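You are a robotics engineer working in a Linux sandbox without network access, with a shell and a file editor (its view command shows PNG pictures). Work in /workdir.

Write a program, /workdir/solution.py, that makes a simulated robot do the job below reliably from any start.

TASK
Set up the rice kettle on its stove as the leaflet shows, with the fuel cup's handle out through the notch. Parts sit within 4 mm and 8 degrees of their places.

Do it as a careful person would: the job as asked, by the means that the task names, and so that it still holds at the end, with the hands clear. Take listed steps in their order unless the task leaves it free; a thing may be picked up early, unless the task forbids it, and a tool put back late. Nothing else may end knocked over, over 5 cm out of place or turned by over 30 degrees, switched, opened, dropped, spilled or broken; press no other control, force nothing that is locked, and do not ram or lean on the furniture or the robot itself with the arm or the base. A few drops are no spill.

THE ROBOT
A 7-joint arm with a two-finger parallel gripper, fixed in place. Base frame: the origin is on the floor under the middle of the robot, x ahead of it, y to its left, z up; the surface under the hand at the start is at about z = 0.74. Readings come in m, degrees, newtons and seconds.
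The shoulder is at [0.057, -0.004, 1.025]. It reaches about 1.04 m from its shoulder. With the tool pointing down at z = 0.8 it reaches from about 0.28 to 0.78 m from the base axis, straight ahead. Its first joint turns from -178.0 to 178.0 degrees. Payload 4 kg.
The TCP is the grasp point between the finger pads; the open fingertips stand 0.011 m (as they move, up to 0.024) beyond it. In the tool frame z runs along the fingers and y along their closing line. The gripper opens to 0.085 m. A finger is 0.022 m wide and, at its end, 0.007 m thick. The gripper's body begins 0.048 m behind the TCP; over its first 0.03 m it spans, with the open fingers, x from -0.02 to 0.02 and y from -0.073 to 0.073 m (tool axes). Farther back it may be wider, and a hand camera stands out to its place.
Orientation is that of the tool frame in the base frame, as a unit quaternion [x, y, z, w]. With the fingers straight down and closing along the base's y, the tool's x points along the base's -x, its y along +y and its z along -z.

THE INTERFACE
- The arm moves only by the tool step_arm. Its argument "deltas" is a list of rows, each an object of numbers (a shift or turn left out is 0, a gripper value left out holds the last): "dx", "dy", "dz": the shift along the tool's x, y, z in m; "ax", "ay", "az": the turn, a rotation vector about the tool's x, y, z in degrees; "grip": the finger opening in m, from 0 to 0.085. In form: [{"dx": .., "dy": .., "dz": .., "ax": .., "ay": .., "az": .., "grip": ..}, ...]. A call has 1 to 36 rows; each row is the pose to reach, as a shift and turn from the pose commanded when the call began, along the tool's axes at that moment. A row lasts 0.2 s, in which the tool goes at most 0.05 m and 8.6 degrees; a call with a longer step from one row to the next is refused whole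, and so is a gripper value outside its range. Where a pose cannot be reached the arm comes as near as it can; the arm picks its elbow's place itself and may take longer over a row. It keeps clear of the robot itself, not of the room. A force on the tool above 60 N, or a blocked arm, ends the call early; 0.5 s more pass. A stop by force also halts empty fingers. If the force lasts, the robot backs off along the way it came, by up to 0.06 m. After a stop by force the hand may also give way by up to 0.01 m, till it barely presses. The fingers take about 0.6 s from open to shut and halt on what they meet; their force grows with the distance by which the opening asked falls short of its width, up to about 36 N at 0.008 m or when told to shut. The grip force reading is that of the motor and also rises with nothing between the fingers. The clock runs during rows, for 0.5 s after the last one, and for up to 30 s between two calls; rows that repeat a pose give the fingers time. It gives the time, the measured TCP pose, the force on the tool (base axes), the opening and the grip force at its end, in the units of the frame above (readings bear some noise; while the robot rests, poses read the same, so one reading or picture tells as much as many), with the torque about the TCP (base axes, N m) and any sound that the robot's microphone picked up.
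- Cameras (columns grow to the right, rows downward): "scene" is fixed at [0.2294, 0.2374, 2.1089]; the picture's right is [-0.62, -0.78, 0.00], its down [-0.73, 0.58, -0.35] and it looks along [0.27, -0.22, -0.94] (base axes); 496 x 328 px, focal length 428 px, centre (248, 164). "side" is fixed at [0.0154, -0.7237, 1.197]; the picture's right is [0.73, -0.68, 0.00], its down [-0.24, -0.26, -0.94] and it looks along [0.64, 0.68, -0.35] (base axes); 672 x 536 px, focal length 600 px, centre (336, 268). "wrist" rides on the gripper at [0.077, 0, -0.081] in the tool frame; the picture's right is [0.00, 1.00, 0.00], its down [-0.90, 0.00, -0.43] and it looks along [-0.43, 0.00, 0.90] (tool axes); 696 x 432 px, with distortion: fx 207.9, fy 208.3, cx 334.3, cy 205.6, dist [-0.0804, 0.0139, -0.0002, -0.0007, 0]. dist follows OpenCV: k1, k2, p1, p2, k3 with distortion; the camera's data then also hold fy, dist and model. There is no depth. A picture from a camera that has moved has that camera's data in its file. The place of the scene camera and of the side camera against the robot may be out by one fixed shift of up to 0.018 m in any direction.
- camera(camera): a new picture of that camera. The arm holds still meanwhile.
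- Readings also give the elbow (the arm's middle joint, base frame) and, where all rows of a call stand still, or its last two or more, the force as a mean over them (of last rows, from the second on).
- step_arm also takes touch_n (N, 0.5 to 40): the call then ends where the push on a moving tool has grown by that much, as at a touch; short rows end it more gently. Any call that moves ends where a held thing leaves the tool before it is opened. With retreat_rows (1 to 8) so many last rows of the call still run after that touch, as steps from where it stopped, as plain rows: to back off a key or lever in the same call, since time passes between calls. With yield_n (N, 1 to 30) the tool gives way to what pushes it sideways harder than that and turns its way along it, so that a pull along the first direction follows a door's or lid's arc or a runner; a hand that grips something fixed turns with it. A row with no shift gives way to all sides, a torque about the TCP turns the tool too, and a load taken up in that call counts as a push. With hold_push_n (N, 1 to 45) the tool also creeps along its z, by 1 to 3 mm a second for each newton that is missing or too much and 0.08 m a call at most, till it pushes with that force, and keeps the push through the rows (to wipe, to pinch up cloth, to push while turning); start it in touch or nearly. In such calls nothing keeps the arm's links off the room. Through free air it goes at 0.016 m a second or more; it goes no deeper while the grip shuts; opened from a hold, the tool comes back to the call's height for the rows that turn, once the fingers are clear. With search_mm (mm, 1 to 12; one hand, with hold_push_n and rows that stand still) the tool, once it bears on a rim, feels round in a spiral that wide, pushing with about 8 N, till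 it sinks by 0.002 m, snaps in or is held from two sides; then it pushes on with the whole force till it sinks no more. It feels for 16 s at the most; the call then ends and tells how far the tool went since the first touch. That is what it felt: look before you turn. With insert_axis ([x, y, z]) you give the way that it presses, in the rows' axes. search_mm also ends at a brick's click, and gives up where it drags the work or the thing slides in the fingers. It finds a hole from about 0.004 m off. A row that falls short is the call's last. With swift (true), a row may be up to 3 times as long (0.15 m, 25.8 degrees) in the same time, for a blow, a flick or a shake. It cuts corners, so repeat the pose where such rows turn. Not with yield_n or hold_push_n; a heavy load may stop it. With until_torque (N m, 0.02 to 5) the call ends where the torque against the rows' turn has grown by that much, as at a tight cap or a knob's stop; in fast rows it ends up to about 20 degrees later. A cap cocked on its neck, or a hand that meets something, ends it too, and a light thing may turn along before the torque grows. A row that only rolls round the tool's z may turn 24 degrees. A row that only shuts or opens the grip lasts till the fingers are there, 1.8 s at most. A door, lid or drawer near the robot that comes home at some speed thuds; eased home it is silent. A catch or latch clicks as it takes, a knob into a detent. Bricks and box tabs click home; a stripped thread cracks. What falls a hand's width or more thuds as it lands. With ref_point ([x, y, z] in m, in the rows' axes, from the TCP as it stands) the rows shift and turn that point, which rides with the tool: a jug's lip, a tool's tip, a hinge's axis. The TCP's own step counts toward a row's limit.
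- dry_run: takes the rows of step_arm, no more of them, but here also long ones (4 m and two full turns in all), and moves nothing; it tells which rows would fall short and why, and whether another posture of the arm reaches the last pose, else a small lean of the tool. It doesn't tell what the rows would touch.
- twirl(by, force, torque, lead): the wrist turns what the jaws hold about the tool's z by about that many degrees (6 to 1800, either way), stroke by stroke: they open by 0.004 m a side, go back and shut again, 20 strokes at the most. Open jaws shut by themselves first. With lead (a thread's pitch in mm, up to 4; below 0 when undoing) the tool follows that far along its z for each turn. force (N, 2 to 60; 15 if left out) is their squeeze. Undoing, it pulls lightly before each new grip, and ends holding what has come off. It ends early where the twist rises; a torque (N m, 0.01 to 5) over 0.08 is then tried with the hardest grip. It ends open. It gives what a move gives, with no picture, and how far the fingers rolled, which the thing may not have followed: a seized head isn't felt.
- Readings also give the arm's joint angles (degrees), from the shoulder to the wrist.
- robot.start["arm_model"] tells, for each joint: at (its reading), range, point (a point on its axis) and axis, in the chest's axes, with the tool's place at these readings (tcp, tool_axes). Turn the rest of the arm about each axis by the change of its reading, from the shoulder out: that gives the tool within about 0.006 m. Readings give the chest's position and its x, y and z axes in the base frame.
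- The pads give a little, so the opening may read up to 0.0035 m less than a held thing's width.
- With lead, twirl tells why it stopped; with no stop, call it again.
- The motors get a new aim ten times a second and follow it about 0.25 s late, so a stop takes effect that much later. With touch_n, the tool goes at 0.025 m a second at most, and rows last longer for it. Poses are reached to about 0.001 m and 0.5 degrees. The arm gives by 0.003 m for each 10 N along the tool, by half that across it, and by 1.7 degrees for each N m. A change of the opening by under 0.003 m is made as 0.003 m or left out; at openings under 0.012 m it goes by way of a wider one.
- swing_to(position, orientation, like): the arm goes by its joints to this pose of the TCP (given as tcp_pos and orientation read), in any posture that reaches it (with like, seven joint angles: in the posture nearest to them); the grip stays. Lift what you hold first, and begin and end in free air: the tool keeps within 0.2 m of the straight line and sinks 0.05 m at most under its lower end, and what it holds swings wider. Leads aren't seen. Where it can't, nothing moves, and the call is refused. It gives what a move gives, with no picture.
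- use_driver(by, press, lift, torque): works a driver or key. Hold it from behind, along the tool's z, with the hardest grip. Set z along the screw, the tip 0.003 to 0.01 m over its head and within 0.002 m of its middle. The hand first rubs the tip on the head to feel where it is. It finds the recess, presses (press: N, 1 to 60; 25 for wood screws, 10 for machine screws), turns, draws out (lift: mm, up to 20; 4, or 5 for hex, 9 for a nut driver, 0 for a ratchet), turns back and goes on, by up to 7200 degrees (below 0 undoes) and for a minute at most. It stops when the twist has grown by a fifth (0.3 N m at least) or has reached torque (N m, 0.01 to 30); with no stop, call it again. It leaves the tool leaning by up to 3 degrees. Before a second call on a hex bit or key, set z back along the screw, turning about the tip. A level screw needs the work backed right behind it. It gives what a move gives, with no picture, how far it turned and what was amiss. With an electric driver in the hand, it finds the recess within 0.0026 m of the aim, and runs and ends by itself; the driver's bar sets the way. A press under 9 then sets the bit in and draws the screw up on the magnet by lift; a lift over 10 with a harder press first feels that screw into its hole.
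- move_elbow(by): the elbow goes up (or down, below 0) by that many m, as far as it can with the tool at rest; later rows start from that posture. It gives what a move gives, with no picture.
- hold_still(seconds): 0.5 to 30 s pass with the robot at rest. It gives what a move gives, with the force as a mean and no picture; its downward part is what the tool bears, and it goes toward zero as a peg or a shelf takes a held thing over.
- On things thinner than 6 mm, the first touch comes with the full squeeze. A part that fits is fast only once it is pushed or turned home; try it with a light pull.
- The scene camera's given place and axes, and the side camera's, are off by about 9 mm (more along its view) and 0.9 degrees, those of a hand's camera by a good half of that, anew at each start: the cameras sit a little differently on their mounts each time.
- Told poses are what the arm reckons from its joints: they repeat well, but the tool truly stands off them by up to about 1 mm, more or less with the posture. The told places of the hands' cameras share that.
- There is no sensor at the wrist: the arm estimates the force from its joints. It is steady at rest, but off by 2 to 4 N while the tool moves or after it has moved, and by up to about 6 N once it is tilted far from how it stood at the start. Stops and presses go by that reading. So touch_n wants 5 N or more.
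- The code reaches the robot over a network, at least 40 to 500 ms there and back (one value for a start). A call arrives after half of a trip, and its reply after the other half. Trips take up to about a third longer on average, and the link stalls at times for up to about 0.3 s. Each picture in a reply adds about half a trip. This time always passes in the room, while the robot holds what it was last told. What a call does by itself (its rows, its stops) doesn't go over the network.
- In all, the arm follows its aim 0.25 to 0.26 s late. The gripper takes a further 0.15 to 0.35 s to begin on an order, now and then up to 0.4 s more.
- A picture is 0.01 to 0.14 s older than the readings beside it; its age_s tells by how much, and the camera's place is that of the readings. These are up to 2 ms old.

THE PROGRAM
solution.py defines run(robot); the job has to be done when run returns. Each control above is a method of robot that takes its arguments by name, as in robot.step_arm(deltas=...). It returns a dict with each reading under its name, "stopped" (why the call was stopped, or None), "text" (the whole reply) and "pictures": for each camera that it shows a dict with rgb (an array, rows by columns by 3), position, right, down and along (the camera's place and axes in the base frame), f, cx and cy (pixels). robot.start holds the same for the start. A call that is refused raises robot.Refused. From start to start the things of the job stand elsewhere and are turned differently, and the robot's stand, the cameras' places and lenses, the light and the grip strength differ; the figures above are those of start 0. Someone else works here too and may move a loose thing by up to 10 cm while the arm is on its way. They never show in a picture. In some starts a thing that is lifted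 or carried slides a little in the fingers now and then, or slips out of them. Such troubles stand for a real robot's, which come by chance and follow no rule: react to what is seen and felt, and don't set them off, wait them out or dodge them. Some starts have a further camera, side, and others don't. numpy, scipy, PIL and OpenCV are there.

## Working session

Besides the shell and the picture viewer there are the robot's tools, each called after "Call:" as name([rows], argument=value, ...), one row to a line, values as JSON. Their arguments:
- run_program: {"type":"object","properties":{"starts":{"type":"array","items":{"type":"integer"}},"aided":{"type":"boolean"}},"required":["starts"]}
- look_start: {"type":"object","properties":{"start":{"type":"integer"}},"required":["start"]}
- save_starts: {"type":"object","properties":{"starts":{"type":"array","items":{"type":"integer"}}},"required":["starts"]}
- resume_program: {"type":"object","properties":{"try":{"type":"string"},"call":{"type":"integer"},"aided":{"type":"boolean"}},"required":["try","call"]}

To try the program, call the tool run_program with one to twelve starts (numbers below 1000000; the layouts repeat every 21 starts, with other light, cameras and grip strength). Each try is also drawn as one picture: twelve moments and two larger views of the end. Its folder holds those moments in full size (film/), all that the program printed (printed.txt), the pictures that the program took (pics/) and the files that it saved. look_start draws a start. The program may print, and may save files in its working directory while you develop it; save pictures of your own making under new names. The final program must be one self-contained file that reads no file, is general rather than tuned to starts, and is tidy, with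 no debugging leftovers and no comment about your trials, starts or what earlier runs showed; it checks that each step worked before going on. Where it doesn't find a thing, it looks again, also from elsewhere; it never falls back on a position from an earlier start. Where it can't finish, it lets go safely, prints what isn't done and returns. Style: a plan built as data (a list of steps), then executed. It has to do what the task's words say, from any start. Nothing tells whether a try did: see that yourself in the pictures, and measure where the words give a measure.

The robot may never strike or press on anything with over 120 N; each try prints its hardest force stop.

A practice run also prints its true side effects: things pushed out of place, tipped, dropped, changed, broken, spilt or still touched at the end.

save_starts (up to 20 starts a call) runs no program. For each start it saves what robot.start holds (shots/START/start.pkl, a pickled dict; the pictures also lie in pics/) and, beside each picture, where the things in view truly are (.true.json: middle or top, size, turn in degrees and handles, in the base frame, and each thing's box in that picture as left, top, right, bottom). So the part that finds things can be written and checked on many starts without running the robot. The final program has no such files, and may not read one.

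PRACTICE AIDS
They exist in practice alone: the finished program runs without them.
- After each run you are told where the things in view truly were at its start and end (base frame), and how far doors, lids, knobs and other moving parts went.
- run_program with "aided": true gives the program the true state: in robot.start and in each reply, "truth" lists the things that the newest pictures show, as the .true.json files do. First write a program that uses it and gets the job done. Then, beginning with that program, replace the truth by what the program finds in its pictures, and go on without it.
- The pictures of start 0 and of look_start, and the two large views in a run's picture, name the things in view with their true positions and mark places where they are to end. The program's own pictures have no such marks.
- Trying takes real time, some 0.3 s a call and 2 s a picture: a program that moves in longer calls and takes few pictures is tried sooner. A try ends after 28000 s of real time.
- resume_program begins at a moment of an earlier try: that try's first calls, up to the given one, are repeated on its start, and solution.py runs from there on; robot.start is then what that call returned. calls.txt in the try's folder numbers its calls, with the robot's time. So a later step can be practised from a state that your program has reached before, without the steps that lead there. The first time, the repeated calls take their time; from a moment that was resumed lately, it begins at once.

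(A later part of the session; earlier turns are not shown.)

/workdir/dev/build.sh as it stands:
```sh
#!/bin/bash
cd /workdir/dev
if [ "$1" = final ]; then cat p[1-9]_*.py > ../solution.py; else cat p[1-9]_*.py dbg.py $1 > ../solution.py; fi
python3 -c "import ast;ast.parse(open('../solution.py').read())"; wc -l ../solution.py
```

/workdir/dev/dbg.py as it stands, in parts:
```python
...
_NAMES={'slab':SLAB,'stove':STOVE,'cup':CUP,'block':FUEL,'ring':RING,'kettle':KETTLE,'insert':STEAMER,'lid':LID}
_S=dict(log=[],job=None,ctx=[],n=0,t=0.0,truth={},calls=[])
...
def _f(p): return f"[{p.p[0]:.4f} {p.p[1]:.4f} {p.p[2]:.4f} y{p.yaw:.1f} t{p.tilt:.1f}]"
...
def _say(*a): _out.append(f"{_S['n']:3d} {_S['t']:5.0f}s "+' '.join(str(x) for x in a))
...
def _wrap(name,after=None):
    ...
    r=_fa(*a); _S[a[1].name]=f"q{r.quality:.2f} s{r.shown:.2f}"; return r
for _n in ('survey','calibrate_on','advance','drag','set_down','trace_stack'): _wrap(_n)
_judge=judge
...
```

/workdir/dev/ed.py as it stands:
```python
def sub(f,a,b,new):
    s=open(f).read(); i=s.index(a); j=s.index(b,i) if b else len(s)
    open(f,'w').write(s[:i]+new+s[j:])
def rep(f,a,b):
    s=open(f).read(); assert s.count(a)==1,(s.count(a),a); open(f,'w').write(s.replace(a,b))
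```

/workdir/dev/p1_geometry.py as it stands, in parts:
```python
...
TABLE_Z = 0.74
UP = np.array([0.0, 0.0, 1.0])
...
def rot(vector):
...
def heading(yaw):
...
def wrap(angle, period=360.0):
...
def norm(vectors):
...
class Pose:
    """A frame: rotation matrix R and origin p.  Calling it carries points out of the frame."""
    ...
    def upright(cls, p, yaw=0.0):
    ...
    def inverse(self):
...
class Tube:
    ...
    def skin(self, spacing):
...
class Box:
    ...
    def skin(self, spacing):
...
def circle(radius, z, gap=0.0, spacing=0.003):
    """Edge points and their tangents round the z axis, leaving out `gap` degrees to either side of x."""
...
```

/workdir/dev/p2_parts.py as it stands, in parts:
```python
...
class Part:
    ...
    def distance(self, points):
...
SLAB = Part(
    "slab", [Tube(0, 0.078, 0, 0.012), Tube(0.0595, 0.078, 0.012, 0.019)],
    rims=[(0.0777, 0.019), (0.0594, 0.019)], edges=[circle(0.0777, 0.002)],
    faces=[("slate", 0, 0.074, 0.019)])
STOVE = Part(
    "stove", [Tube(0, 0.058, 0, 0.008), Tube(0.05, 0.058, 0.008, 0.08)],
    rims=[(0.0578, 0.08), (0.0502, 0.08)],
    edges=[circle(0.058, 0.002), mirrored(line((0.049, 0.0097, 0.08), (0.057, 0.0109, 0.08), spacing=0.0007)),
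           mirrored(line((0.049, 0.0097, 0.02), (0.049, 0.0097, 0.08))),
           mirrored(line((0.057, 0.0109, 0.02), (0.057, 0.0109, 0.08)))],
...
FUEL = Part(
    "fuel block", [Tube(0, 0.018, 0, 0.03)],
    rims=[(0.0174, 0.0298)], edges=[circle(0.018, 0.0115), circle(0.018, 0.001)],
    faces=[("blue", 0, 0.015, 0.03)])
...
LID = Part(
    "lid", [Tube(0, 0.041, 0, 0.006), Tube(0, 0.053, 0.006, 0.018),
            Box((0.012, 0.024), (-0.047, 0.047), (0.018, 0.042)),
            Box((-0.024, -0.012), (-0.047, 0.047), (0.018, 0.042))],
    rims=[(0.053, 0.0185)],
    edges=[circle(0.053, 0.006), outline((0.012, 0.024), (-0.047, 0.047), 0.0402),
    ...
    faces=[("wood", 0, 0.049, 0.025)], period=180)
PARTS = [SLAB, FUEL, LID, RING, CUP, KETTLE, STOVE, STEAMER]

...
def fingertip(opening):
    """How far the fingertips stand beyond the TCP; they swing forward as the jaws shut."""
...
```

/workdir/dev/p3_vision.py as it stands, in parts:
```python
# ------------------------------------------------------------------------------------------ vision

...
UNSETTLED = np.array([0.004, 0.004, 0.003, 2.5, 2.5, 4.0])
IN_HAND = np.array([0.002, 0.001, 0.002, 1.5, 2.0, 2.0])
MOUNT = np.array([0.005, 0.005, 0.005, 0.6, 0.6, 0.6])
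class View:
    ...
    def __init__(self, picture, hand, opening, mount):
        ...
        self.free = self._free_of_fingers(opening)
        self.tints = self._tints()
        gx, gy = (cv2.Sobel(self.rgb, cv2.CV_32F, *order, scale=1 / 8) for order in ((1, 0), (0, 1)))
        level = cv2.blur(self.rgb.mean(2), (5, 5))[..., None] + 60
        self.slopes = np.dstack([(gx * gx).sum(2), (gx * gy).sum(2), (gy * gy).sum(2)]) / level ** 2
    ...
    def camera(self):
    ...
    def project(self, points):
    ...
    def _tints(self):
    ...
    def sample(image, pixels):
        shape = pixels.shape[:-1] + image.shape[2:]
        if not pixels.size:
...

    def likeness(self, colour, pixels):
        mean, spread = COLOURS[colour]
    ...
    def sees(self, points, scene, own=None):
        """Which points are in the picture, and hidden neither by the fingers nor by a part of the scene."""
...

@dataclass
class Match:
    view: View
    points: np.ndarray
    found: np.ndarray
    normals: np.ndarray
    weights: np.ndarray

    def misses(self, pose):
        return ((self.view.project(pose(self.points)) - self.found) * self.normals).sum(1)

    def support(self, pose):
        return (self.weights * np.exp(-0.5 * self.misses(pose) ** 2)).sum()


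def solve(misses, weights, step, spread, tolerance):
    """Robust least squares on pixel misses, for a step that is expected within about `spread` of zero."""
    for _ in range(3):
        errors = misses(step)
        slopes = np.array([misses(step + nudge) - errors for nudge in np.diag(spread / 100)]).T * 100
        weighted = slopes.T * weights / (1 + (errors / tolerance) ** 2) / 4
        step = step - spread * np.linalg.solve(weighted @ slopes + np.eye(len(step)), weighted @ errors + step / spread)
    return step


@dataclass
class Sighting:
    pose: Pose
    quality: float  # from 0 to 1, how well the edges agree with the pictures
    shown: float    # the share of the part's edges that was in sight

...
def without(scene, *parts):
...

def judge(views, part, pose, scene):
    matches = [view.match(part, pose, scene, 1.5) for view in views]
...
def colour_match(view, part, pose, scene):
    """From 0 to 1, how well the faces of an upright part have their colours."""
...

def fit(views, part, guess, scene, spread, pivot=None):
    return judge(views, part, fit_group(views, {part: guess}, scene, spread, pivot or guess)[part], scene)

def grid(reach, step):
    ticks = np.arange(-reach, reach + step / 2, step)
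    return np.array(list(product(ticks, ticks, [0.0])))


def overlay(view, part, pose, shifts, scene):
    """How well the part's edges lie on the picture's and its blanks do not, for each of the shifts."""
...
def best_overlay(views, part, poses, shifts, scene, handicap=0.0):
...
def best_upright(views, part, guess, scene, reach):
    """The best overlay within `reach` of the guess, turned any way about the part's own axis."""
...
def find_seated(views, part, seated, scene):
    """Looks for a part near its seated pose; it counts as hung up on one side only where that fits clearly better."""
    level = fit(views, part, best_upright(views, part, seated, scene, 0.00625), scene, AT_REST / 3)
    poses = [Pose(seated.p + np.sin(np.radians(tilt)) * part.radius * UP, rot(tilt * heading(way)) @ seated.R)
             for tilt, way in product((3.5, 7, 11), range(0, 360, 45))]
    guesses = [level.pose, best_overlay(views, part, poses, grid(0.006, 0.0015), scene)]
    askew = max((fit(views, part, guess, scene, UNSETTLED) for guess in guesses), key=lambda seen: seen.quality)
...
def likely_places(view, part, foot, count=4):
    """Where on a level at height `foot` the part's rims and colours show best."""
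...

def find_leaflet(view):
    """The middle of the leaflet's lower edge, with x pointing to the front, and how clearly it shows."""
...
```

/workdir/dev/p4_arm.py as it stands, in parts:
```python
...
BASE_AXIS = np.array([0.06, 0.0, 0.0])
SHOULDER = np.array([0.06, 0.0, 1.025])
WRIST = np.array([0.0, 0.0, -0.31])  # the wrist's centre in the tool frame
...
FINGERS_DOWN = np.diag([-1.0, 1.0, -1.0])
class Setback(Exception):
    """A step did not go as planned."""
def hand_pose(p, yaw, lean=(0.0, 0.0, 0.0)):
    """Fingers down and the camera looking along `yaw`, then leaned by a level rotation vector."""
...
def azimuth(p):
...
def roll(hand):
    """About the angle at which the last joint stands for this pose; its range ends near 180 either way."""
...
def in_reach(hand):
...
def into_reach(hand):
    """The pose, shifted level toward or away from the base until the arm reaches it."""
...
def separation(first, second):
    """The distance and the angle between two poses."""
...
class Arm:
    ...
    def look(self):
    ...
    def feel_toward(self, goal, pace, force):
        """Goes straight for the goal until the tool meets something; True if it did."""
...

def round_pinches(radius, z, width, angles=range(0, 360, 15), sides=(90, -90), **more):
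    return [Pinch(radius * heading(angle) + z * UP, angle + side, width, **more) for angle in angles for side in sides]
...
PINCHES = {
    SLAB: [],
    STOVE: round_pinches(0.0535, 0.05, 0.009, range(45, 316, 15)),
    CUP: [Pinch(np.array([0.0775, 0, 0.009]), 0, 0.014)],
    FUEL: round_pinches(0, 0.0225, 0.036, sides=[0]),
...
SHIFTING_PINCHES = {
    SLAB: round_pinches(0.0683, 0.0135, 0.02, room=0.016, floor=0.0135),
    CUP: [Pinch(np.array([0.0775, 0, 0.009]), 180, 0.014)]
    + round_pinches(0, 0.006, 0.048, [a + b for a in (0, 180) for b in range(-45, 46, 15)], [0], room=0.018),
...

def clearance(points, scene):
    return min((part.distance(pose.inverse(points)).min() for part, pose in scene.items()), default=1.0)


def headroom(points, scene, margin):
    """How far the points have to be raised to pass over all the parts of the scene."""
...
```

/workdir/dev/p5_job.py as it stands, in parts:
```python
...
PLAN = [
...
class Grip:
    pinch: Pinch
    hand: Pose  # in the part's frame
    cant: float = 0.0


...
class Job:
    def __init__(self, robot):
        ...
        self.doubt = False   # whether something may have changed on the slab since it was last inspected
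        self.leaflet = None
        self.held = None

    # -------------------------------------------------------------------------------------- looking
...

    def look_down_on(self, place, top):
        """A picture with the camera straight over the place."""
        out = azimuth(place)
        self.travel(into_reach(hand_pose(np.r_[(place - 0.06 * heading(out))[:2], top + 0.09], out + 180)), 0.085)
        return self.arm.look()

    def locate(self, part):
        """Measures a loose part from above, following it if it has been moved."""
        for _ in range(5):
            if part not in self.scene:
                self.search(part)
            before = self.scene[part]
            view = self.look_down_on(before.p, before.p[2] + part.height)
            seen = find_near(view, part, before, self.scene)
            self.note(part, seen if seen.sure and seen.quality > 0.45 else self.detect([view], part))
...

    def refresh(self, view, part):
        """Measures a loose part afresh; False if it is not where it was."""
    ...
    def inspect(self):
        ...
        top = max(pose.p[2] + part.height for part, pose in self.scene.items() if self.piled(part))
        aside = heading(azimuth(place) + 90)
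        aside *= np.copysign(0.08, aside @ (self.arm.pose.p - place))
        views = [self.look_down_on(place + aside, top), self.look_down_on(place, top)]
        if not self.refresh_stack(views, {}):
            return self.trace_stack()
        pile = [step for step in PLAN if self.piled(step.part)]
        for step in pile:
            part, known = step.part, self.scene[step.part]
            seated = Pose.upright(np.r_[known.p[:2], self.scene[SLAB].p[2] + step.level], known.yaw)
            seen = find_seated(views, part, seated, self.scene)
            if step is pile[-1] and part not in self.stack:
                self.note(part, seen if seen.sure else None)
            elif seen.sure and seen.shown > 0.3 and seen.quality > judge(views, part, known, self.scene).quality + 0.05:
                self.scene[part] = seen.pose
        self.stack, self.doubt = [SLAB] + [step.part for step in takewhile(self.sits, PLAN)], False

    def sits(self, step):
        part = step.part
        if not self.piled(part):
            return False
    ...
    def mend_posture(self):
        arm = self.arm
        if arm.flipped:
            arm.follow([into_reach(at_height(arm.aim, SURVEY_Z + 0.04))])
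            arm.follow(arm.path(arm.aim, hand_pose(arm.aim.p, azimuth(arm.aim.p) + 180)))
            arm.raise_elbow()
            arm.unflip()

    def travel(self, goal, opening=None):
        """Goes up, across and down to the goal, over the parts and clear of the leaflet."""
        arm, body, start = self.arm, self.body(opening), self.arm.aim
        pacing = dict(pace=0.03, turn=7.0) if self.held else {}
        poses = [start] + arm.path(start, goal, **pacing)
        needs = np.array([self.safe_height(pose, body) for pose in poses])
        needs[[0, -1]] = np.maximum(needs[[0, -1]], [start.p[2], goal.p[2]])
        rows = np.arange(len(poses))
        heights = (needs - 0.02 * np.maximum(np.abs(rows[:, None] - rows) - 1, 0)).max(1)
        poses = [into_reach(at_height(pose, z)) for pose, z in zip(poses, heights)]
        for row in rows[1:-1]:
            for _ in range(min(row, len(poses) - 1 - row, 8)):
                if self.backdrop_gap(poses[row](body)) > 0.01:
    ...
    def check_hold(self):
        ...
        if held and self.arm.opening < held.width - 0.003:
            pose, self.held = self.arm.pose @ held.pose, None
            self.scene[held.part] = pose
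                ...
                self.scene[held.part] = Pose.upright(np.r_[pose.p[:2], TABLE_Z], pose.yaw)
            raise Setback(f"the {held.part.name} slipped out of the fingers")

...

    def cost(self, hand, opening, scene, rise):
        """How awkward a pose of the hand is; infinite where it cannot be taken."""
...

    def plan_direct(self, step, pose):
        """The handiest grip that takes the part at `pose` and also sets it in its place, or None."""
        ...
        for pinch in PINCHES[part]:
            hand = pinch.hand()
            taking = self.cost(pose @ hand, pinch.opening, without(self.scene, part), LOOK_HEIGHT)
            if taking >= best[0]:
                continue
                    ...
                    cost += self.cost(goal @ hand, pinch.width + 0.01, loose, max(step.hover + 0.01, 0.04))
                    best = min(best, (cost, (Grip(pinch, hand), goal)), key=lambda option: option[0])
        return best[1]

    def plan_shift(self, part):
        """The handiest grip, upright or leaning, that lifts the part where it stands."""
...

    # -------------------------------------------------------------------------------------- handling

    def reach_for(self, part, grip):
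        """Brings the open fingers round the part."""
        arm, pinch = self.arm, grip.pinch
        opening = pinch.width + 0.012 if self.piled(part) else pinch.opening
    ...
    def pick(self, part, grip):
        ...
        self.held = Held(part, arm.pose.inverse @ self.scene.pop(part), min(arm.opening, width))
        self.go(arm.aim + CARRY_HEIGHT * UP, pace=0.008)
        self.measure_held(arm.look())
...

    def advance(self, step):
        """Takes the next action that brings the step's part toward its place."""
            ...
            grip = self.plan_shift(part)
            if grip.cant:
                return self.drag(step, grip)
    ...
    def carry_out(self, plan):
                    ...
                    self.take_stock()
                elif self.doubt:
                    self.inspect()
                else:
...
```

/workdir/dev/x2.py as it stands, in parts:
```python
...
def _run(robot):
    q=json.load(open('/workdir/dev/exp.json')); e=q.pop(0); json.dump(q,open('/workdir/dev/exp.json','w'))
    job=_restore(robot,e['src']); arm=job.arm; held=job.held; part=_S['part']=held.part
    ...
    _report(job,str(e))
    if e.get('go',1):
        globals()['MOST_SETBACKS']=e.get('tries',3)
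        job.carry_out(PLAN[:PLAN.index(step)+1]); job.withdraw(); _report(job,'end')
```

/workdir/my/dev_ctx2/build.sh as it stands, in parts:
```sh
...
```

```bash
cd /workdir; rm -rf my/dev_ctx3; cp -r dev my/dev_ctx3; cd dev; python3 - <<'E'
from ed import *
# ---- parts
rep('p2_parts.py','''PARTS = [SLAB,''','''FUEL_MIDDLE = 0.015 * UP
PARTS = [SLAB,''')
# ---- vision
rep('p3_vision.py','''IN_HAND = np''','''FALLEN = np.array([0.004, 0.004, 0.004, 6.0, 6.0, 6.0])
IN_HAND = np''')
rep('p3_vision.py','''        self.tints = self._tints()
''','''        self.tints = self._tints()
        self.blue = np.clip((-self.tints[..., 0] - 0.15) / 0.2, 0, 1) * self.free
''')
rep('p3_vision.py','''def grid(reach, step):
    ticks = np.arange(-reach, reach + step / 2, step)
    return np.array(list(product(ticks, ticks, [0.0])))
''','''def grid(reach, step, heights=(0.0,)):
    ticks = np.arange(-reach, reach + step / 2, step)
    return np.array(list(product(ticks, ticks, heights)))


def tilted(pose, pivot, tilts, ways=range(0, 360, 45)):
    """The pose tilted about a point of its own, by each of the angles in each of the ways."""
    return [pose @ Pose(pivot, rot(tilt * heading(way))) @ Pose(-pivot) for tilt, way in product(tilts, ways)]
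''')
rep('p3_vision.py','''    poses = [Pose(seated.p + np.sin(np.radians(tilt)) * part.radius * UP, rot(tilt * heading(way)) @ seated.R)
             for tilt, way in product((3.5, 7, 11), range(0, 360, 45))]
''','''    poses = [pose + np.sin(np.radians(pose.tilt)) * part.radius * UP for pose in tilted(seated, np.zeros(3), (3.5, 7, 11))]
''')
rep('p3_vision.py','''def find_leaflet(view):''','''def find_fallen(views, part, around, scene):
    """Sightings of a part that has fallen from `around` and may lie on other parts, level or leaning."""
    places = [place for foot in np.arange(TABLE_Z, around[2] + 0.005, 0.008)
              for place in likely_places(views[-1], part, foot, 3) if norm((place - around)[:2]) < 0.13]
    places.sort(key=lambda place: -sum(overlay(view, part, Pose(place), grid(0.002, 0.002), scene) for view in views).max())
    for place in places[:5]:
        pose, pivot = best_upright(views, part, Pose(place), scene, 0.0025), part.rims[0][1] * UP
        poses = [pose] + tilted(pose, pivot, (6, 12, 18, 24, 30), range(0, 360, 30))
        pose = best_overlay(views, part, poses, grid(0.002, 0.002, (-0.004, 0.0, 0.004)), scene)
        for _ in range(2):
            pose = fit([*views], part, pose, scene, FALLEN).pose
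        if clearance(pose(part.skin), scene) > -0.004 and pose(part.skin)[:, 2].min() > TABLE_Z - 0.004:
            yield judge(views, part, pose, scene)


def bluest(views, places, combine):
    """The place that shows most blue when the views' evidence is combined, or None."""
    votes = combine([view.sample(cv2.GaussianBlur(view.blue, (0, 0), 6), view.project(places)) for view in views], axis=0)
    return places[votes.argmax()] if votes.max() > 0.3 else None


@lru_cache(maxsize=None)
def blue_skin():
    """Evenly spaced points and their normals on the fuel block, but for its foil band."""
    face = grid(0.018, 0.003)[norm(grid(0.018, 0.003)) < 0.0179]
    side = np.vstack([circle(0.018, z)[:, :3] for z in np.arange(0.0132, 0.03, 0.003)])
    return np.vstack([face, face + 0.03 * UP, side]), np.vstack([0 * face - UP, 0 * face + UP, side * [1, 1, 0] / 0.018])


def blue_overlay(view, pose, shifts, scene):
    """How much blue the fuel block's blue faces cover, less what else they cover, for each of the shifts."""
    points, normals = pose(blue_skin()[0]), blue_skin()[1] @ pose.R.T
    rays = view.camera.p - points
    sizes = (rays * normals).sum(1) / norm(rays) ** 3
    seen = (sizes > 0) & view.sees(points, scene)
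    return (2 * view.sample(view.blue, view.project(points[seen] + shifts[:, None])) - 1) @ sizes[seen]


def find_tumbled(views, middle, scene):
    """The pose of the fuel block near `middle`, whichever way up it lies."""
    def ranked(poses, step):
        shifts = grid(2 * step, step, np.arange(-2, 3) * step)
        scores = np.array([sum(blue_overlay(view, pose, shifts, scene) for view in views) for pose in poses])
        return [poses[row] + shifts[scores[row].argmax()] for row in np.argsort(-scores.max(1))]

    start = Pose(middle - FUEL_MIDDLE)
    poses = ranked(tilted(start, FUEL_MIDDLE, (0, 180), [0]) + tilted(start, FUEL_MIDDLE, range(30, 180, 30), range(0, 360, 30)), 0.004)[:8]
    for angle, step in ((15, 0.002), (8, 0.001), (4, 0.0005)):
        poses = [ranked([pose] + tilted(pose, FUEL_MIDDLE, [angle]), step)[0] for pose in poses]
    return fit(views, FUEL, ranked(poses, 0.0005)[0], scene, FALLEN / 2).pose


def find_leaflet(view):''')
rep('p3_vision.py','fit([*views]','fit(views')
# clearance moves to the vision helpers
c='''def clearance(points, scene):
    return min((part.distance(pose.inverse(points)).min() for part, pose in scene.items()), default=1.0)


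'''
rep('p4_arm.py',c,'')
rep('p3_vision.py','def judge(views',c+'def judge(views')
E
cd ../my; cat > e5.py <<'E'
import sys,time
from lib import *
from sh import belief
def tr(l,name):
    return [t for t in l['truth'] if t['name'].split()[-1]==name]
for run,idx in (('015_start29',(40,41)),):
    L=load(run); vs=[belief(L[i])[0] for i in idx]; sc=without(belief(L[idx[1]])[1],FUEL)
    t0=time.time()
    cells=sc[SLAB].p*[1,1,0]+grid(0.15,0.005,np.arange(TABLE_Z+0.015,0.86,0.005))
    m=bluest(vs,cells,np.min); print(m)
    p=find_tumbled(vs,m,sc); print(p(FUEL_MIDDLE),p.tilt,tr(L[idx[1]],'block'),time.time()-t0)
E
python3 e5.py
```

```text
Traceback (most recent call last):
  File "/workdir/my/e5.py", line 10, in <module>
    m=bluest(vs,cells,np.min); print(m)
  File "<string>", line 578, in bluest
  File "<string>", line 344, in sample
cv2.error: OpenCV(4.12.0) /io/opencv/modules/imgproc/src/imgwarp.cpp:1713: error: (-215:Assertion failed) dst.cols < SHRT_MAX && dst.rows < SHRT_MAX && src.cols < SHRT_MAX && src.rows < SHRT_MAX in function 'remap'
```

```bash
cd /workdir/dev; python3 - <<'E'
from ed import *
sub('p3_vision.py','''        shape = pixels.shape[:-1] + image.shape[2:]''','''    def likeness''','''        flat = pixels.astype(np.float32).reshape(-1, 2)
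        rows = np.pad(flat, ((0, 256 - len(flat) % 256), (0, 0))).reshape(-1, 256, 2)
        values = cv2.remap(image, rows, None, cv2.INTER_LINEAR).reshape(-1, *image.shape[2:])
        return values[:len(flat)].reshape(pixels.shape[:-1] + image.shape[2:])

''')
# ---- arm / grips
rep('p4_arm.py','''@lru_cache(maxsize=None)
def hand_skin''','''LEANS = range(-40, 51)  # about the closing line, at which the hand still clears the table


def resting_attitude(grasp):
    """How a fuel block with this pose in the hand is best set down: on its foot, else its side, else its top."""
    leans = np.array(sorted(LEANS, key=abs))
    attitudes = FINGERS_DOWN @ rot(leans[:, None] * [0, 1, 0]) @ grasp.R
    tilts = np.degrees(np.arccos(np.clip(attitudes[:, 2, 2], -1, 1)))
    return attitudes[np.argmin(tilts / 90 + np.abs(wrap(tilts, 90)) / 12 + np.abs(leans) / 200)]


@lru_cache(maxsize=None)
def hand_skin''')
# ---- job
J='p5_job.py'
rep(J,'''    pinch: Pinch
    hand: Pose  # in the part's frame
    cant: float = 0.0
''','''    """A way to take a part, in the part's frame."""
    hand: Pose
    width: float
    opening: float
    back: np.ndarray  # from there to where the fingers are clear of the part
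    canted: bool = False
''')
rep(J,'''        self.leaflet = None
        self.held = None
''','''        self.fallen = None   # a part that has slipped, and may lie any way
        self.leaflet = None
        self.held = None
''')
sub(J,'''    def look_down_on''','''    def locate''','''    def look_down_on(self, place, top):
        """A picture with the camera straight over the place."""
        out = azimuth(place)
        hand = into_reach(hand_pose(np.r_[(place - 0.06 * heading(out))[:2], top + 0.09], out + 180))
        self.travel(into_reach(hand + max(0.0, headroom(hand(self.body(0.085)), self.scene, 0.015)) * UP), 0.085)
        return self.arm.look()

    def look_twice(self, place, top):
        """Pictures from beside the place and from straight over it."""
        aside = heading(azimuth(place) + 90)
        aside *= np.copysign(0.08, aside @ (self.arm.pose.p - place))
        return [self.look_down_on(place + aside, top), self.look_down_on(place, top)]

''')
rep(J,'''    def refresh(self, view, part):''','''    def trace(self, part):
        """Finds a part that has fallen, on the table or on other parts."""
        for _ in range(4):
            before, others = self.scene[part].p, without(self.scene, part)
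            near = [pose.p[2] + other.height for other, pose in others.items() if norm((pose.p - before)[:2]) < 0.08]
            top = max(near + [TABLE_Z + part.height]) + 0.01
            views = self.look_twice(before, top)
            pose = self.sight_tumbled(views, before, top) if part is FUEL else self.sight_fallen(views, part)
            if pose is None:
                del self.scene[part]
                self.search(part)
                continue
            self.scene[part] = pose
            if norm((pose.p - before)[:2]) < 0.04:
                return
        raise Setback(f"the fallen {part.name} could not be measured")

    def sight_fallen(self, views, part):
        """A fallen part counts as leaning or as lying on others only where that fits clearly better."""
        others, flat = without(self.scene, part), self.detect(views, part)
        options = [(judge(views, part, flat.pose, others), 0.07)] if flat else []
        options += [(seen, 0.0) for seen in find_fallen(views, part, self.scene[part].p, others)]
        rated = [(seen.quality * colour_match(views[-1], part, seen.pose, others) + bonus, seen.pose)
                 for seen, bonus in options if seen.sure]
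        quality, pose = max(rated, key=lambda option: option[0], default=(0.0, None))
        return pose if quality > 0.42 else None

    def sight_tumbled(self, views, around, top):
        others = without(self.scene, FUEL)
        middle = bluest(views, around * [1, 1, 0] + grid(0.14, 0.005, np.arange(TABLE_Z + 0.015, top + 0.01, 0.005)), np.min)
        if middle is None or self.backdrop_gap(middle[None]) < 0.005:
            return None
        pose = find_tumbled(views, middle, others)
        stands = pose.tilt < 15 and pose(FUEL.skin)[:, 2].min() < TABLE_Z + 0.005 and clearance(pose(FUEL.skin), others) > 0.002
        return Pose(np.r_[pose(FUEL_MIDDLE)[:2], TABLE_Z]) if stands else pose

    def refresh(self, view, part):''')
rep(J,'''        aside = heading(azimuth(place) + 90)
        aside *= np.copysign(0.08, aside @ (self.arm.pose.p - place))
        views = [self.look_down_on(place + aside, top), self.look_down_on(place, top)]
        if not''','''        views = self.look_twice(place, top)
        if not''')
E
cd ../my; python3 e5.py
```

```text
[0.6776737  0.09863673 0.79      ]
[0.67412946 0.09853316 0.78453089] 32.731429564223774 [{'name': 'blue fuel block', 'centre': [0.679, 0.098, 0.783], 'size': [0.036, 0.036, 0.03], 'yaw': 69.0, 'tilt': 180, 'foot_top_z': [0.768, 0.798]}] 2.007079601287842
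```

```bash
cd /workdir/my; cat >> e5.py <<'E'
    for nm,q in (('found',p),('up',Pose((0.679,0.098,0.768))),('inv',Pose((0.679,0.098,0.798),rot((180,0,0))))):
        print(nm,[blue_overlay(v,q,grid(0.002,0.001),sc).max().round(0) for v in vs],judge(vs,FUEL,q,sc).quality)
    ims=[]
    for v in vs:
        c=v.project(m).astype(int); box=(c[0]-45,c[1]-45,c[0]+45,c[1]+45)
        ims.append(draw(v,{**sc,FUEL:p},4,only=[FUEL],box=box)); b=(v.blue[box[1]:box[3],box[0]:box[2]]*255).astype(np.uint8)
        ims.append(cv2.cvtColor(cv2.resize(b,None,fx=4,fy=4),cv2.COLOR_GRAY2BGR))
    mont(ims,'o.png',4)
E
python3 e5.py
```

```text
[0.6776737  0.09863673 0.79      ]
[0.67412946 0.09853316 0.78453089] 32.731429564223774 [{'name': 'blue fuel block', 'centre': [0.679, 0.098, 0.783], 'size': [0.036, 0.036, 0.03], 'yaw': 69.0, 'tilt': 180, 'foot_top_z': [0.768, 0.798]}] 2.017246961593628
found [np.float64(1829.0), np.float64(2023.0)] 0.341489016871033
up [np.float64(1762.0), np.float64(1816.0)] 0.7943317938298239
inv [np.float64(1640.0), np.float64(1816.0)] 0.7062775500581193
```

View /workdir/my/o.png

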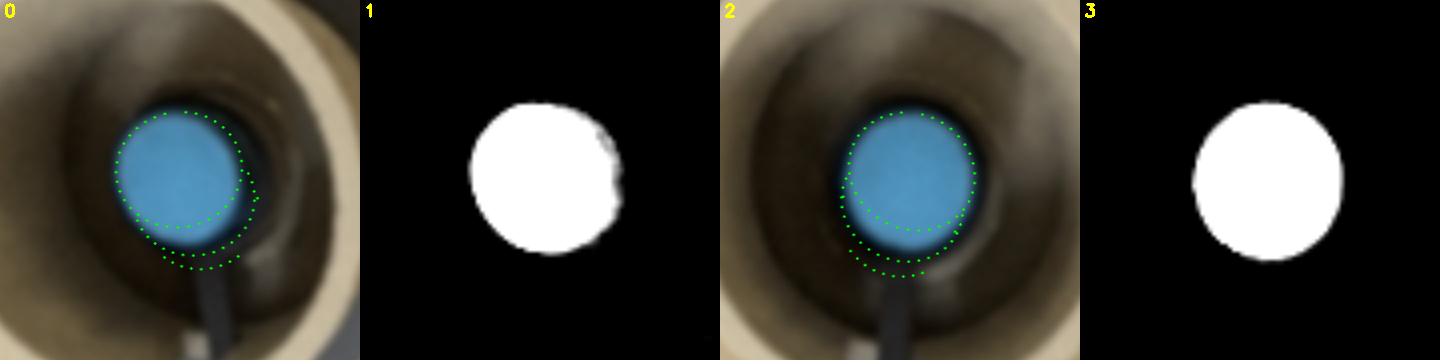

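```bash
cd /workdir/dev; python3 - <<'E'
from ed import *
V='p3_vision.py'
rep(V,"self.blue = np.clip((-self.tints[..., 0] - 0.15) / 0.2, 0, 1) * self.free","self.blue = cv2.erode(np.clip((-self.tints[..., 0] - 0.15) / 0.2, 0, 1), np.ones((3, 3))) * self.free")
rep(V,"/ norm(rays) ** 3","/ norm(rays)")
sub(V,'''def find_tumbled''','''def find_leaflet''','''def find_tumbled(views, middle, scene):
    """The pose of the fuel block near `middle`, whichever way up it lies."""
    def ranked(poses, step):
        shifts = grid(2 * step, step, np.arange(-2, 3) * step)
        scores = np.array([sum(blue_overlay(view, pose, shifts, scene) + 2 * overlay(view, FUEL, pose, shifts, scene)
                               for view in views) for pose in poses])
        return [poses[row] + shifts[scores[row].argmax()] for row in np.argsort(-scores.max(1))]

    start = Pose(middle - FUEL_MIDDLE)
    poses = tilted(start, FUEL_MIDDLE, (0, 180), [0]) + tilted(start, FUEL_MIDDLE, range(30, 180, 30), range(0, 360, 30))
    poses = ranked(ranked(poses, 0.005)[:30], 0.002)[:6]
    for angle, step in ((15, 0.0015), (8, 0.001), (4, 0.0005)):
        poses = [ranked([pose] + tilted(pose, FUEL_MIDDLE, [angle]), step)[0] for pose in poses]
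    return fit(views, FUEL, ranked(poses, 0.0005)[0], scene, FALLEN / 2).pose


''')
J='p5_job.py'
sub(J,'''        pile = [step for step in PLAN if self.piled(step.part)]''','''    def sits''','''        pile = [step for step in PLAN if self.piled(step.part)]
        for step in pile:
            part, known = step.part, judge(views, step.part, self.scene[step.part], self.scene)
            seated = Pose.upright(np.r_[known.pose.p[:2], self.scene[SLAB].p[2] + step.level], known.pose.yaw)
            seen = find_seated(views, part, seated, self.scene)
            new = step is pile[-1] and part not in self.stack
            if seen.sure and (new or seen.shown > 0.3) and seen.quality > known.quality + (-0.05 if new else 0.05):
                self.scene[part] = seen.pose
            elif new and not known.sure:
                self.fallen = part
                raise Setback(f"the {part.name} is not where it was left")
        self.stack, self.doubt = [SLAB] + [step.part for step in takewhile(self.sits, PLAN)], False

''')
sub(J,'''            pose, self.held = self.arm.pose @ held.pose, None''','''            raise Setback(f"the {held.part.name} slipped''','''            self.scene[held.part], self.fallen, self.held = self.arm.pose @ held.pose, held.part, None
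            self.doubt |= norm((self.scene[held.part].p - self.scene[SLAB].p)[:2]) < 0.16
''')
sub(J,'''    def cost(self''','''    def plan_direct''','''    def cost(self, hand, opening, scene, rise, margin=0.003):
        """How awkward a pose of the hand is; infinite where it cannot be taken."""
        outward, sideways = np.abs(hand.R[:, 2] @ rot(azimuth(hand(WRIST)) * UP))[:2]
        if not (in_reach(hand) and in_reach(hand + rise * UP) and abs(roll(hand)) < 158 - 50 * sideways and outward < 0.62):
            return np.inf
        points = hand(hand_points(opening))
        gap = min(clearance(points, scene), self.backdrop_gap(points))
        if gap < margin or points[:, 2].min() < TABLE_Z + 0.001:
            return np.inf
        stretch = norm(hand(WRIST) - SHOULDER)
        return (max(0.0, 0.025 - gap) * 200 + max(0.0, abs(roll(hand)) - 130) / 10
                + max(0.0, stretch - 0.66) * 20 + max(0.0, 0.32 + 0.2 * sideways - stretch) * 20)

''')
rep(J,"(cost, (Grip(pinch, hand), goal))","(cost, (pinch.grip(part), goal))")
sub(J,'''    def plan_shift''','''    # ------------------------------------------------------------------------------------'''+'''-- handling''','''    def handiest(self, part, pose, options):
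        """Of (handicap, grip) pairs, the grip that takes the part at `pose` most easily, or None."""
        others, best = without(self.scene, part), (np.inf, None)
        for handicap, grip in sorted(options, key=lambda option: option[0]):
            if handicap < best[0]:
                cost = handicap + self.cost(pose @ grip.hand, grip.opening, others, LOOK_HEIGHT, margin=-0.001)
                if cost < best[0] and part.distance(grip.hand(hand_points(grip.opening))).min() > 0.0005:
                    best = cost, grip
        return best[1]

    def plan_shift(self, part):
        """The handiest grip, upright or leaning, that lifts the part where it is."""
        if part is self.fallen:
            options = righting_grips(self.scene[part])
        elif self.piled(part):
            options = [(abs(lean) / 5, pinch.grip(part, lean, room=0.012)) for lean, pinch in product((0, 10, -10), PINCHES[part])]
        else:
            options = shifting_grips(part)
        grip = self.handiest(part, self.scene[part], options)
        if grip is None:
            raise Setback(f"no grip reaches the {part.name}")
        return grip

    def free_spots(self, part, pose):
        """Clear poses on the table within easy reach for a part that is held at `pose`, the handiest first."""
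        attitude = resting_attitude(self.held.pose) if part is self.fallen else rot(pose.yaw * UP)
        turns = range(-180, 180, 30) if part is self.fallen else (0, 45, -45, 90, -90) if part.period else (0,)
        level, spots = TABLE_Z - Pose(R=attitude)(part.skin)[:, 2].min(), []
        for shift, turn in product(grid(0.36, 0.03), turns):
            spot = Pose(np.r_[(pose.p + shift)[:2], level], rot(turn * UP) @ attitude)
            if not (0.36 < norm((spot.p - BASE_AXIS)[:2]) < 0.64 and spot.p[0] > 0.4 and abs(spot.p[1]) < 0.48):
                continue
            gap = clearance(spot(part.skin[::3]), self.scene)
            if gap > 0.025:
                way = np.vstack([Pose(p, spot.R)(part.skin[::3]) for p in np.linspace(pose.p, spot.p, 8)[2:]])
                swing = separation(pose, spot)[1]
                spots.append((norm(shift) + 3 * headroom(way, self.scene, 0.008) + 3 * max(0.0, 0.06 - gap) + swing / 2000, spot))
        return [spot for _, spot in sorted(spots, key=lambda option: option[0])]

''')
sub(J,'''        arm, pinch = self.arm, grip.pinch''','''        self.go(arm.aim + CARRY''','''        arm = self.arm
        self.travel(self.scene[part] @ grip.hand + LOOK_HEIGHT * UP, grip.opening)
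        if not self.refresh(arm.look(), part):
            raise Setback(f"the {part.name} has been moved")
        hand = self.scene[part] @ grip.hand
        self.go(self.scene[part] @ (grip.hand + grip.back), pace=0.02)
        if arm.feel_toward(hand, 0.005, 8.0) and arm.pose.p[2] > hand.p[2] + 0.003:
            raise Setback(f"the fingers met something on the way to the {part.name}")

    def pick(self, part, grip):
        """Takes the part and lifts it a little."""
        arm = self.arm
        self.reach_for(part, grip)
        arm.grip(0.0)
        if abs(arm.opening - grip.width) > 0.004:
            arm.grip(grip.opening)
            raise Setback(f"the fingers did not close on the {part.name}")
        self.held = Held(part, arm.pose.inverse @ self.scene.pop(part), min(arm.opening, grip.width))
''')
rep(J,"if grip.cant:","if grip.canted:")
rep(J,'''    def advance(self, step):''','''    def recover(self, part):
        """Finds a fallen part.  The fuel block is taken off the stack and turned until it is seen to stand on its foot."""
        def helps(spot):
            grip = spot.tilt > 45 and self.handiest(part, spot, righting_grips(spot))
            return spot.tilt < 45 or grip and Pose(R=resting_attitude(grip.hand.inverse)).tilt < spot.tilt - 45

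        self.trace(part)
        if part is FUEL and (self.scene[part].tilt > 1 or self.scene[part].p[2] > TABLE_Z):
            self.pick(part, self.plan_shift(part))
            self.set_down(helps)
        else:
            self.fallen = None

    def advance(self, step):''')
rep(J,'''                elif self.doubt:
''','''                elif self.fallen:
                    self.recover(self.fallen)
                elif self.doubt:
''')
sub(J,'''@dataclass
class Grip:''','''@dataclass
class Held''','')
A='p4_arm.py'
sub(A,'''@dataclass
class Pinch''','''def round_pinches''','''@dataclass
class Grip:
    """A way to take a part, in the part's frame."""
    hand: Pose
    width: float
    opening: float
    back: np.ndarray  # from there to where the fingers are clear of the part
    canted: bool = False


@dataclass
class Pinch:
    """A place to grip a part, in the part's frame."""
    point: np.ndarray  # between the fingertips
    yaw: float
    width: float
    room: float = 0.022   # by how much the jaws open beyond the width
    floor: float = 0.003  # no corner of a finger goes lower

    def grip(self, part, lean=0.0, cant=0.0, room=None):
        """The grip with the hand leaned about the closing line and canted about the line across it."""
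        opening = self.width + (room or self.room)
        R = hand_pose(self.point, self.yaw).R @ rot((0, lean, 0)) @ rot((cant, 0, 0))
        corner = 0.011 * abs(R[2, 0]) + (opening / 2 + 0.007) * abs(R[2, 1])
        tips = np.r_[self.point[:2], max(self.point[2], self.floor + corner)] + R[:, 2] * [1, 1, 0] * 0.006
        back = (part.height - self.point[2] + 0.012) * UP
        return Grip(Pose(tips - R[:, 2] * fingertip(self.width), R), self.width, opening, back, bool(cant))


''')
rep(A,'''    SLAB: [],
    STOVE: round''','''    STOVE: round''')
rep(A,'''    SLAB: round_pinches(0.0683, 0.0135, 0.02, room=0.016, floor=0.0135),
''','')
rep(A,'''LEANS = range(-40, 51)''','''@lru_cache(maxsize=None)
def shifting_grips(part):
    """(handicap, grip) pairs that lift an upright part; the lid can also be straddled with a canted hand."""
    leans = [0, 10, -10, 17, -17, 24, -24, 30, -30, 36, -36]
    cants = [0, 8, -8, 16, -16, 22, -22] if part is LID else [0]
    return [(abs(lean) / 10 + abs(cant) / 3, pinch.grip(part, lean, cant))
            for lean, cant, pinch in product(leans, cants, SHIFTING_PINCHES.get(part, []) + PINCHES[part])
            if not (cant and pinch.width > 0.02)]


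LEANS = range(-40, 51)''')
rep(A,'''@lru_cache(maxsize=None)
def hand_skin''','''def righting_grips(pose):
    """(handicap, grip) pairs for the fuel block at any pose; the nearer upright one can set it down, the better."""
    axis, options = pose.R[:, 2], []
    across = [heading(yaw) - (heading(yaw) @ axis) * axis for yaw in range(0, 360, 15)]
    lines = [(line / norm(line), 0.036) for line in across if norm(line) > 0.95] + [(axis, 0.03), (-axis, 0.03)]
    for (closing, width), lean in product(lines, LEANS[::10]):
        if abs(closing[2]) > 0.27:
            continue
        back = (UP - closing[2] * closing) / np.sqrt(1 - closing[2] ** 2)
        R = np.c_[np.cross(back, closing), closing, -back] @ rot((0, lean, 0))
        tilt = Pose(R=resting_attitude(Pose(R=R.T @ pose.R))).tilt
        for high, aside, room in product((0.0, 0.006, 0.0125), (0.0, 0.008, -0.008), (0.022, 0.01)):
            tips = pose(FUEL_MIDDLE + high * np.sign(axis[2]) * UP * (width > 0.03)) + R @ (aside, 0, 0.005)
            hand = pose.inverse @ Pose(tips - R[:, 2] * fingertip(width), R)
            handicap = tilt / 15 + abs(lean) / 30 + 60 * (high + abs(aside)) + 30 * (0.022 - room)
            options.append((handicap, Grip(hand, width, width + room, 0.04 * back @ pose.R)))
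    return options


@lru_cache(maxsize=None)
def hand_skin''')
sub(J,'''            hand = pinch.hand()
''','''            if taking >= best''','''            grip = pinch.grip(part)
            hand = grip.hand
            taking = self.cost(pose @ hand, grip.opening, without(self.scene, part), LOOK_HEIGHT)
''')
rep(J,"(cost, (pinch.grip(part), goal))","(cost, (grip, goal))")
rep('dbg.py',"for _n in ('survey'","_wrap('trace',lambda j,a,r,b:_say('trace',a[0].name,_f(j.scene[a[0]]),'mid',j.scene[a[0]](a[0].height/2*UP).round(4),[(t['centre'],t.get('tilt')) for t in _S['log'][-1]['truth'] or [] if _NAMES.get(t['name'].split()[-1]) is a[0]],_S.get('q')))\nfor _n in ('recover','survey'")
E
./build.sh; grep -n "\.pinch\|pinch\.hand\|obstacles" p*.py; cd ../my; python3 e5.py
```

```text
1601 ../solution.py
[0.6776737  0.09863673 0.79      ]
[0.67677817 0.10002969 0.78296692] 13.902624185931925 [{'name': 'blue fuel block', 'centre': [0.679, 0.098, 0.783], 'size': [0.036, 0.036, 0.03], 'yaw': 69.0, 'tilt': 180, 'foot_top_z': [0.768, 0.798]}] 2.848393440246582
found [np.float64(109.0), np.float64(113.0)] 0.6214024983459162
up [np.float64(110.0), np.float64(109.0)] 0.7943317938298239
inv [np.float64(100.0), np.float64(109.0)] 0.7062775500581193
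```

```bash
cd /workdir/dev; python3 - <<'E'
from ed import *
rep('x2.py','''    if e.get('go',1):
''','''    flips=[e.get('flip',0)]; st=Job.sight_tumbled
    def fl(s,*a):
        p=st(s,*a)
        if p is not None and flips[0]>0:
            flips[0]-=1; p=p@Pose(2*FUEL_MIDDLE,rot((180,0,0)))
        return p
    Job.sight_tumbled=fl
    if e.get('go',1):
''')
rep('x2.py','''job.withdraw(); _report(job,'end')''','''job.withdraw(); _report(job,'end'); print('stack',[p.name for p in job.stack][-1])''')
import json
json.dump([dict(src='015_start22',d=0.16,lean=50,tries=5)],open('exp.json','w'))
E
./build.sh x2.py
```

```text
1640 ../solution.py
```

Call:
resume_program(try="015_start22", call=87, aided=true)

```text
start 22: the program ran to its end; ended at 282 s after 43 calls; force stops 0; side effects: none; picture: runs/023_start22/film.png
truly, at the start (base frame, m): round stove slab middle [0.577, 0.066, 0.749], turned 3.0 degrees; clay stove middle [0.491, 0.268, 0.78], turned -72.0 degrees; iron fuel cup middle [0.518, 0.436, 0.753], turned 39.0 degrees; blue fuel block middle [0.431, -0.203, 0.755], turned 128.0 degrees; iron stove ring middle [0.734, 0.243, 0.749], turned -96.0 degrees; flanged rice kettle middle [0.545, -0.128, 0.776], turned -17.0 degrees; steamer insert middle [0.714, -0.358, 0.755], turned 58.0 degrees; wooden kettle lid middle [0.749, -0.099, 0.761], turned 176.0 degrees
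truly, at the end (base frame, m): round stove slab middle [0.577, 0.066, 0.749], turned 3.0 degrees; clay stove middle [0.577, 0.066, 0.792], turned -91.0 degrees; iron fuel cup middle [0.542, 0.067, 0.773], turned -91.0 degrees; blue fuel block middle [0.249, 0.548, 0.758], turned -71.0 degrees; iron stove ring middle [0.734, 0.243, 0.749], turned -96.0 degrees; flanged rice kettle middle [0.545, -0.128, 0.776], turned -17.0 degrees; steamer insert middle [0.714, -0.358, 0.755], turned 58.0 degrees; wooden kettle lid middle [0.749, -0.099, 0.761], turned 176.0 degrees
the fuel block slipped out of the fingers
{'src': '015_start22', 'd': 0.16, 'lean': 50, 'tries': 5} {'fuel block': 'r583 z18 t90'}
Setback: there is no room for the fuel block.
Setback: there is no room for the fuel block.
Setback: there is no room for the fuel block.
Setback: there is no room for the fuel block.
Setback: there is no room for the fuel block.
end {'fuel block': 'r583 z18 t90'}
stack fuel cup
```

```bash
cd /workdir; grep -v "^ *[0-9]* *[0-9]*s     " runs/023_start22/trace.txt | cut -c1-220 | head -50
```

```text
  6   199s   pic 0 
  7   199s   pic 1 
  7   199s {'src': '015_start22', 'd': 0.16, 'lean': 50, 'tries': 5} {'fuel block': 'r583 z18 t90'}
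  9   204s   pic 2 recover:fuel block/trace
 12   208s   pic 3 recover:fuel block/trace
 15   215s   pic 4 recover:fuel block/trace/search/survey
 18   220s   pic 5 recover:fuel block/trace/search/survey
 21   225s   pic 6 recover:fuel block/trace/search/survey
 23   229s   pic 7 recover:fuel block/trace/search/survey
 23   229s mount [-0.81  4.11  1.1 ] [-0.21  0.15  0.66] leaflet [0.8475 -0.0500 0.7400 y177.5 t0.0]
 26   237s   pic 8 recover:fuel block/trace
 28   239s   pic 9 recover:fuel block/trace
 28   239s trace fuel block [0.2347 0.5426 0.7568 y-10.8 t90.6] mid [0.2489 0.5475 0.7566] [([0.249, 0.547, 0.758], 90)] q0.57 s0.72
 31   249s   pic 10 recover:fuel block/pick
 31   249s refresh True fuel block [0.2337 0.5418 0.7567 y-10.8 t90.6] err [-15.3  -5.2  23.7] q0.65 s0.70
 36   258s   pic 11 recover:fuel block/pick
 36   258s held [-1.5 -0.1 -1.7] [ 0.1 -0.7  0.1] q0.69 w 0.0357  err [-15.2  -5.   25.4]
 36   258s pick fuel block J [57, 79, -8, 25, -18, 107, -42] lean 40
 36   258s SETBACK set_down there is no room for the fuel block
 36   258s SETBACK set_down there is no room for the fuel block
 36   258s SETBACK set_down there is no room for the fuel block
 36   258s SETBACK set_down there is no room for the fuel block
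 36   258s SETBACK set_down there is no room for the fuel block
 36   258s SETBACK set_down there is no room for the fuel block
 37   272s   # stopped in row 9: the force on the tool changed by as much as was asked; the commanded pose now lies on the row's line, as far along as the tool got [0.2462, 0.5459, 0.7703] 0.0357 [4.0, -1.8, 0.5]
 41   281s   # out of reach, approached as far as the arm can: row 6 (row 6: joint 6 at its end (1 is at the shoulder); short by 0.027 m and 0.0 degrees) [0.2267, 0.517, 0.9947] 0.0561 [3.0, -1.0, -0.6]
 42   281s   pic 12 
 43   281s   pic 13 
 43   281s end {'fuel block': 'r583 z18 t90'}
 43   281s cpu 17
```

View /workdir/runs/023_start22/film.png

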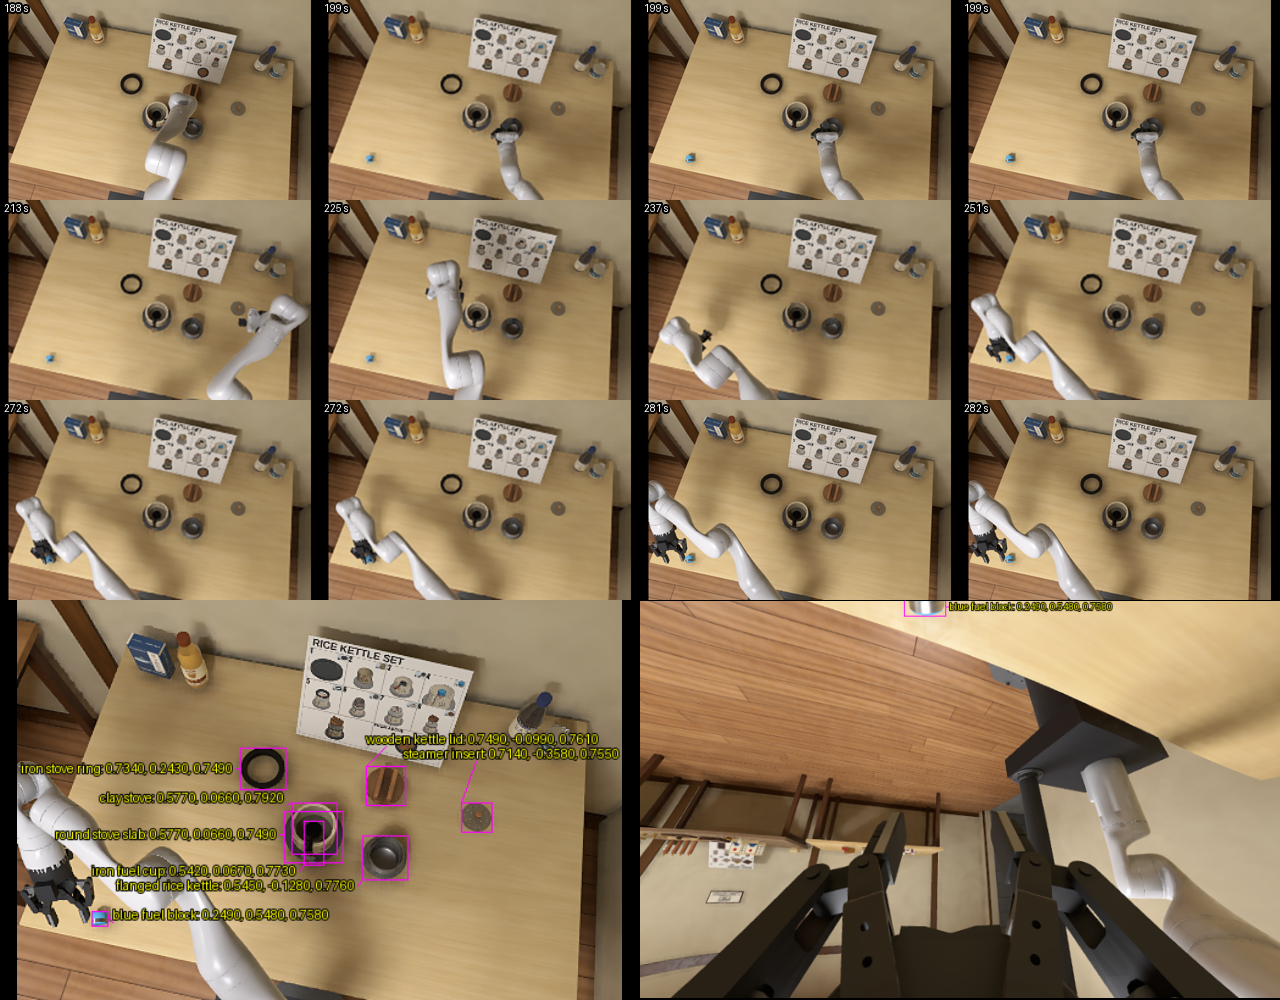

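```bash
cd /workdir/my; cat >> lib.py <<'E'
BY={p.name:p for p in PARTS}
def job_of(l):
    class R: start=l['last']
    j=Job(R); j.arm.mount=Pose(*l['mount']); j.leaflet=Pose(*l['leaflet']); j.stack=[BY[n] for n in l['stack']]
    j.scene={BY[n]:Pose(*q) for n,q in l['scene'].items()}
    if l['held']: j.held=Held(BY[l['held'][0]],Pose(*l['held'][1]),j.arm.opening)
    return j
E
python3 - <<'E'
from lib import *
L=load('023_start22'); j=job_of(L[11]); j.fallen=FUEL
pose=j.arm.pose@j.held.pose
print(Pose(R=resting_attitude(j.held.pose)).tilt, j.held.pose.p)
sp=j.free_spots(FUEL,pose); print(len(sp))
for s in sp[:14]:
    h=s@j.held.pose.inverse
    print(s.p.round(3),round(s.yaw),round(s.tilt),np.abs(h.R[:, 2] @ rot(azimuth(h(WRIST)) * UP))[:2].round(2),round(roll(h)),in_reach(h),h(hand_points(0.056))[:,2].min().round(4),j.cost(h,0.056,j.scene,0.08))
E
```

```text
0.4810434370057541 [-8.50988829e-04  1.11235063e-05  1.97217050e-02]
734
[0.414 0.452 0.74 ] 0 0 [0.61 0.47] -37 True 0.7325 inf
[0.414 0.452 0.74 ] -30 0 [0.17 0.75] -77 True 0.7325 inf
[0.414 0.452 0.74 ] 30 0 [0.74 0.19] 14 True 0.7325 inf
[0.414 0.452 0.74 ] -60 0 [0.22 0.73] -107 True 0.7325 inf
[0.414 0.452 0.74 ] 60 0 [0.38 0.67] 61 True 0.7325 inf
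[0.414 0.452 0.74 ] -90 0 [0.5  0.58] -131 True 0.7325 inf
[0.414 0.422 0.74 ] 0 0 [0.62 0.44] -35 True 0.7325 inf
[0.414 0.422 0.74 ] -30 0 [0.18 0.74] -76 True 0.7325 inf
[0.414 0.452 0.74 ] 90 0 [0.05 0.76] 94 True 0.7325 inf
[0.414 0.422 0.74 ] 30 0 [0.73 0.24] 18 True 0.7325 inf
[0.414 0.422 0.74 ] -60 0 [0.21 0.74] -106 True 0.7325 inf
[0.414 0.452 0.74 ] -120 0 [0.68 0.34] -153 False 0.7325 inf
[0.414 0.422 0.74 ] 60 0 [0.33 0.69] 64 True 0.7325 inf
[0.414 0.422 0.74 ] -90 0 [0.5  0.58] -130 True 0.7325 inf
```

```bash
cd /workdir/dev; sed -i 's/LEANS = range(-40, 51)/LEANS = range(-50, 41)/' p4_arm.py; python3 - <<'E'
import json
json.dump([dict(src='015_start22',d=0.16,lean=50,tries=5),dict(src='015_start22',d=0.16,lean=0,tries=5,flip=2),dict(src='015_start22',d=0.03,tries=5)],open('exp.json','w'))
E
./build.sh x2.py
```

```text
1640 ../solution.py
```

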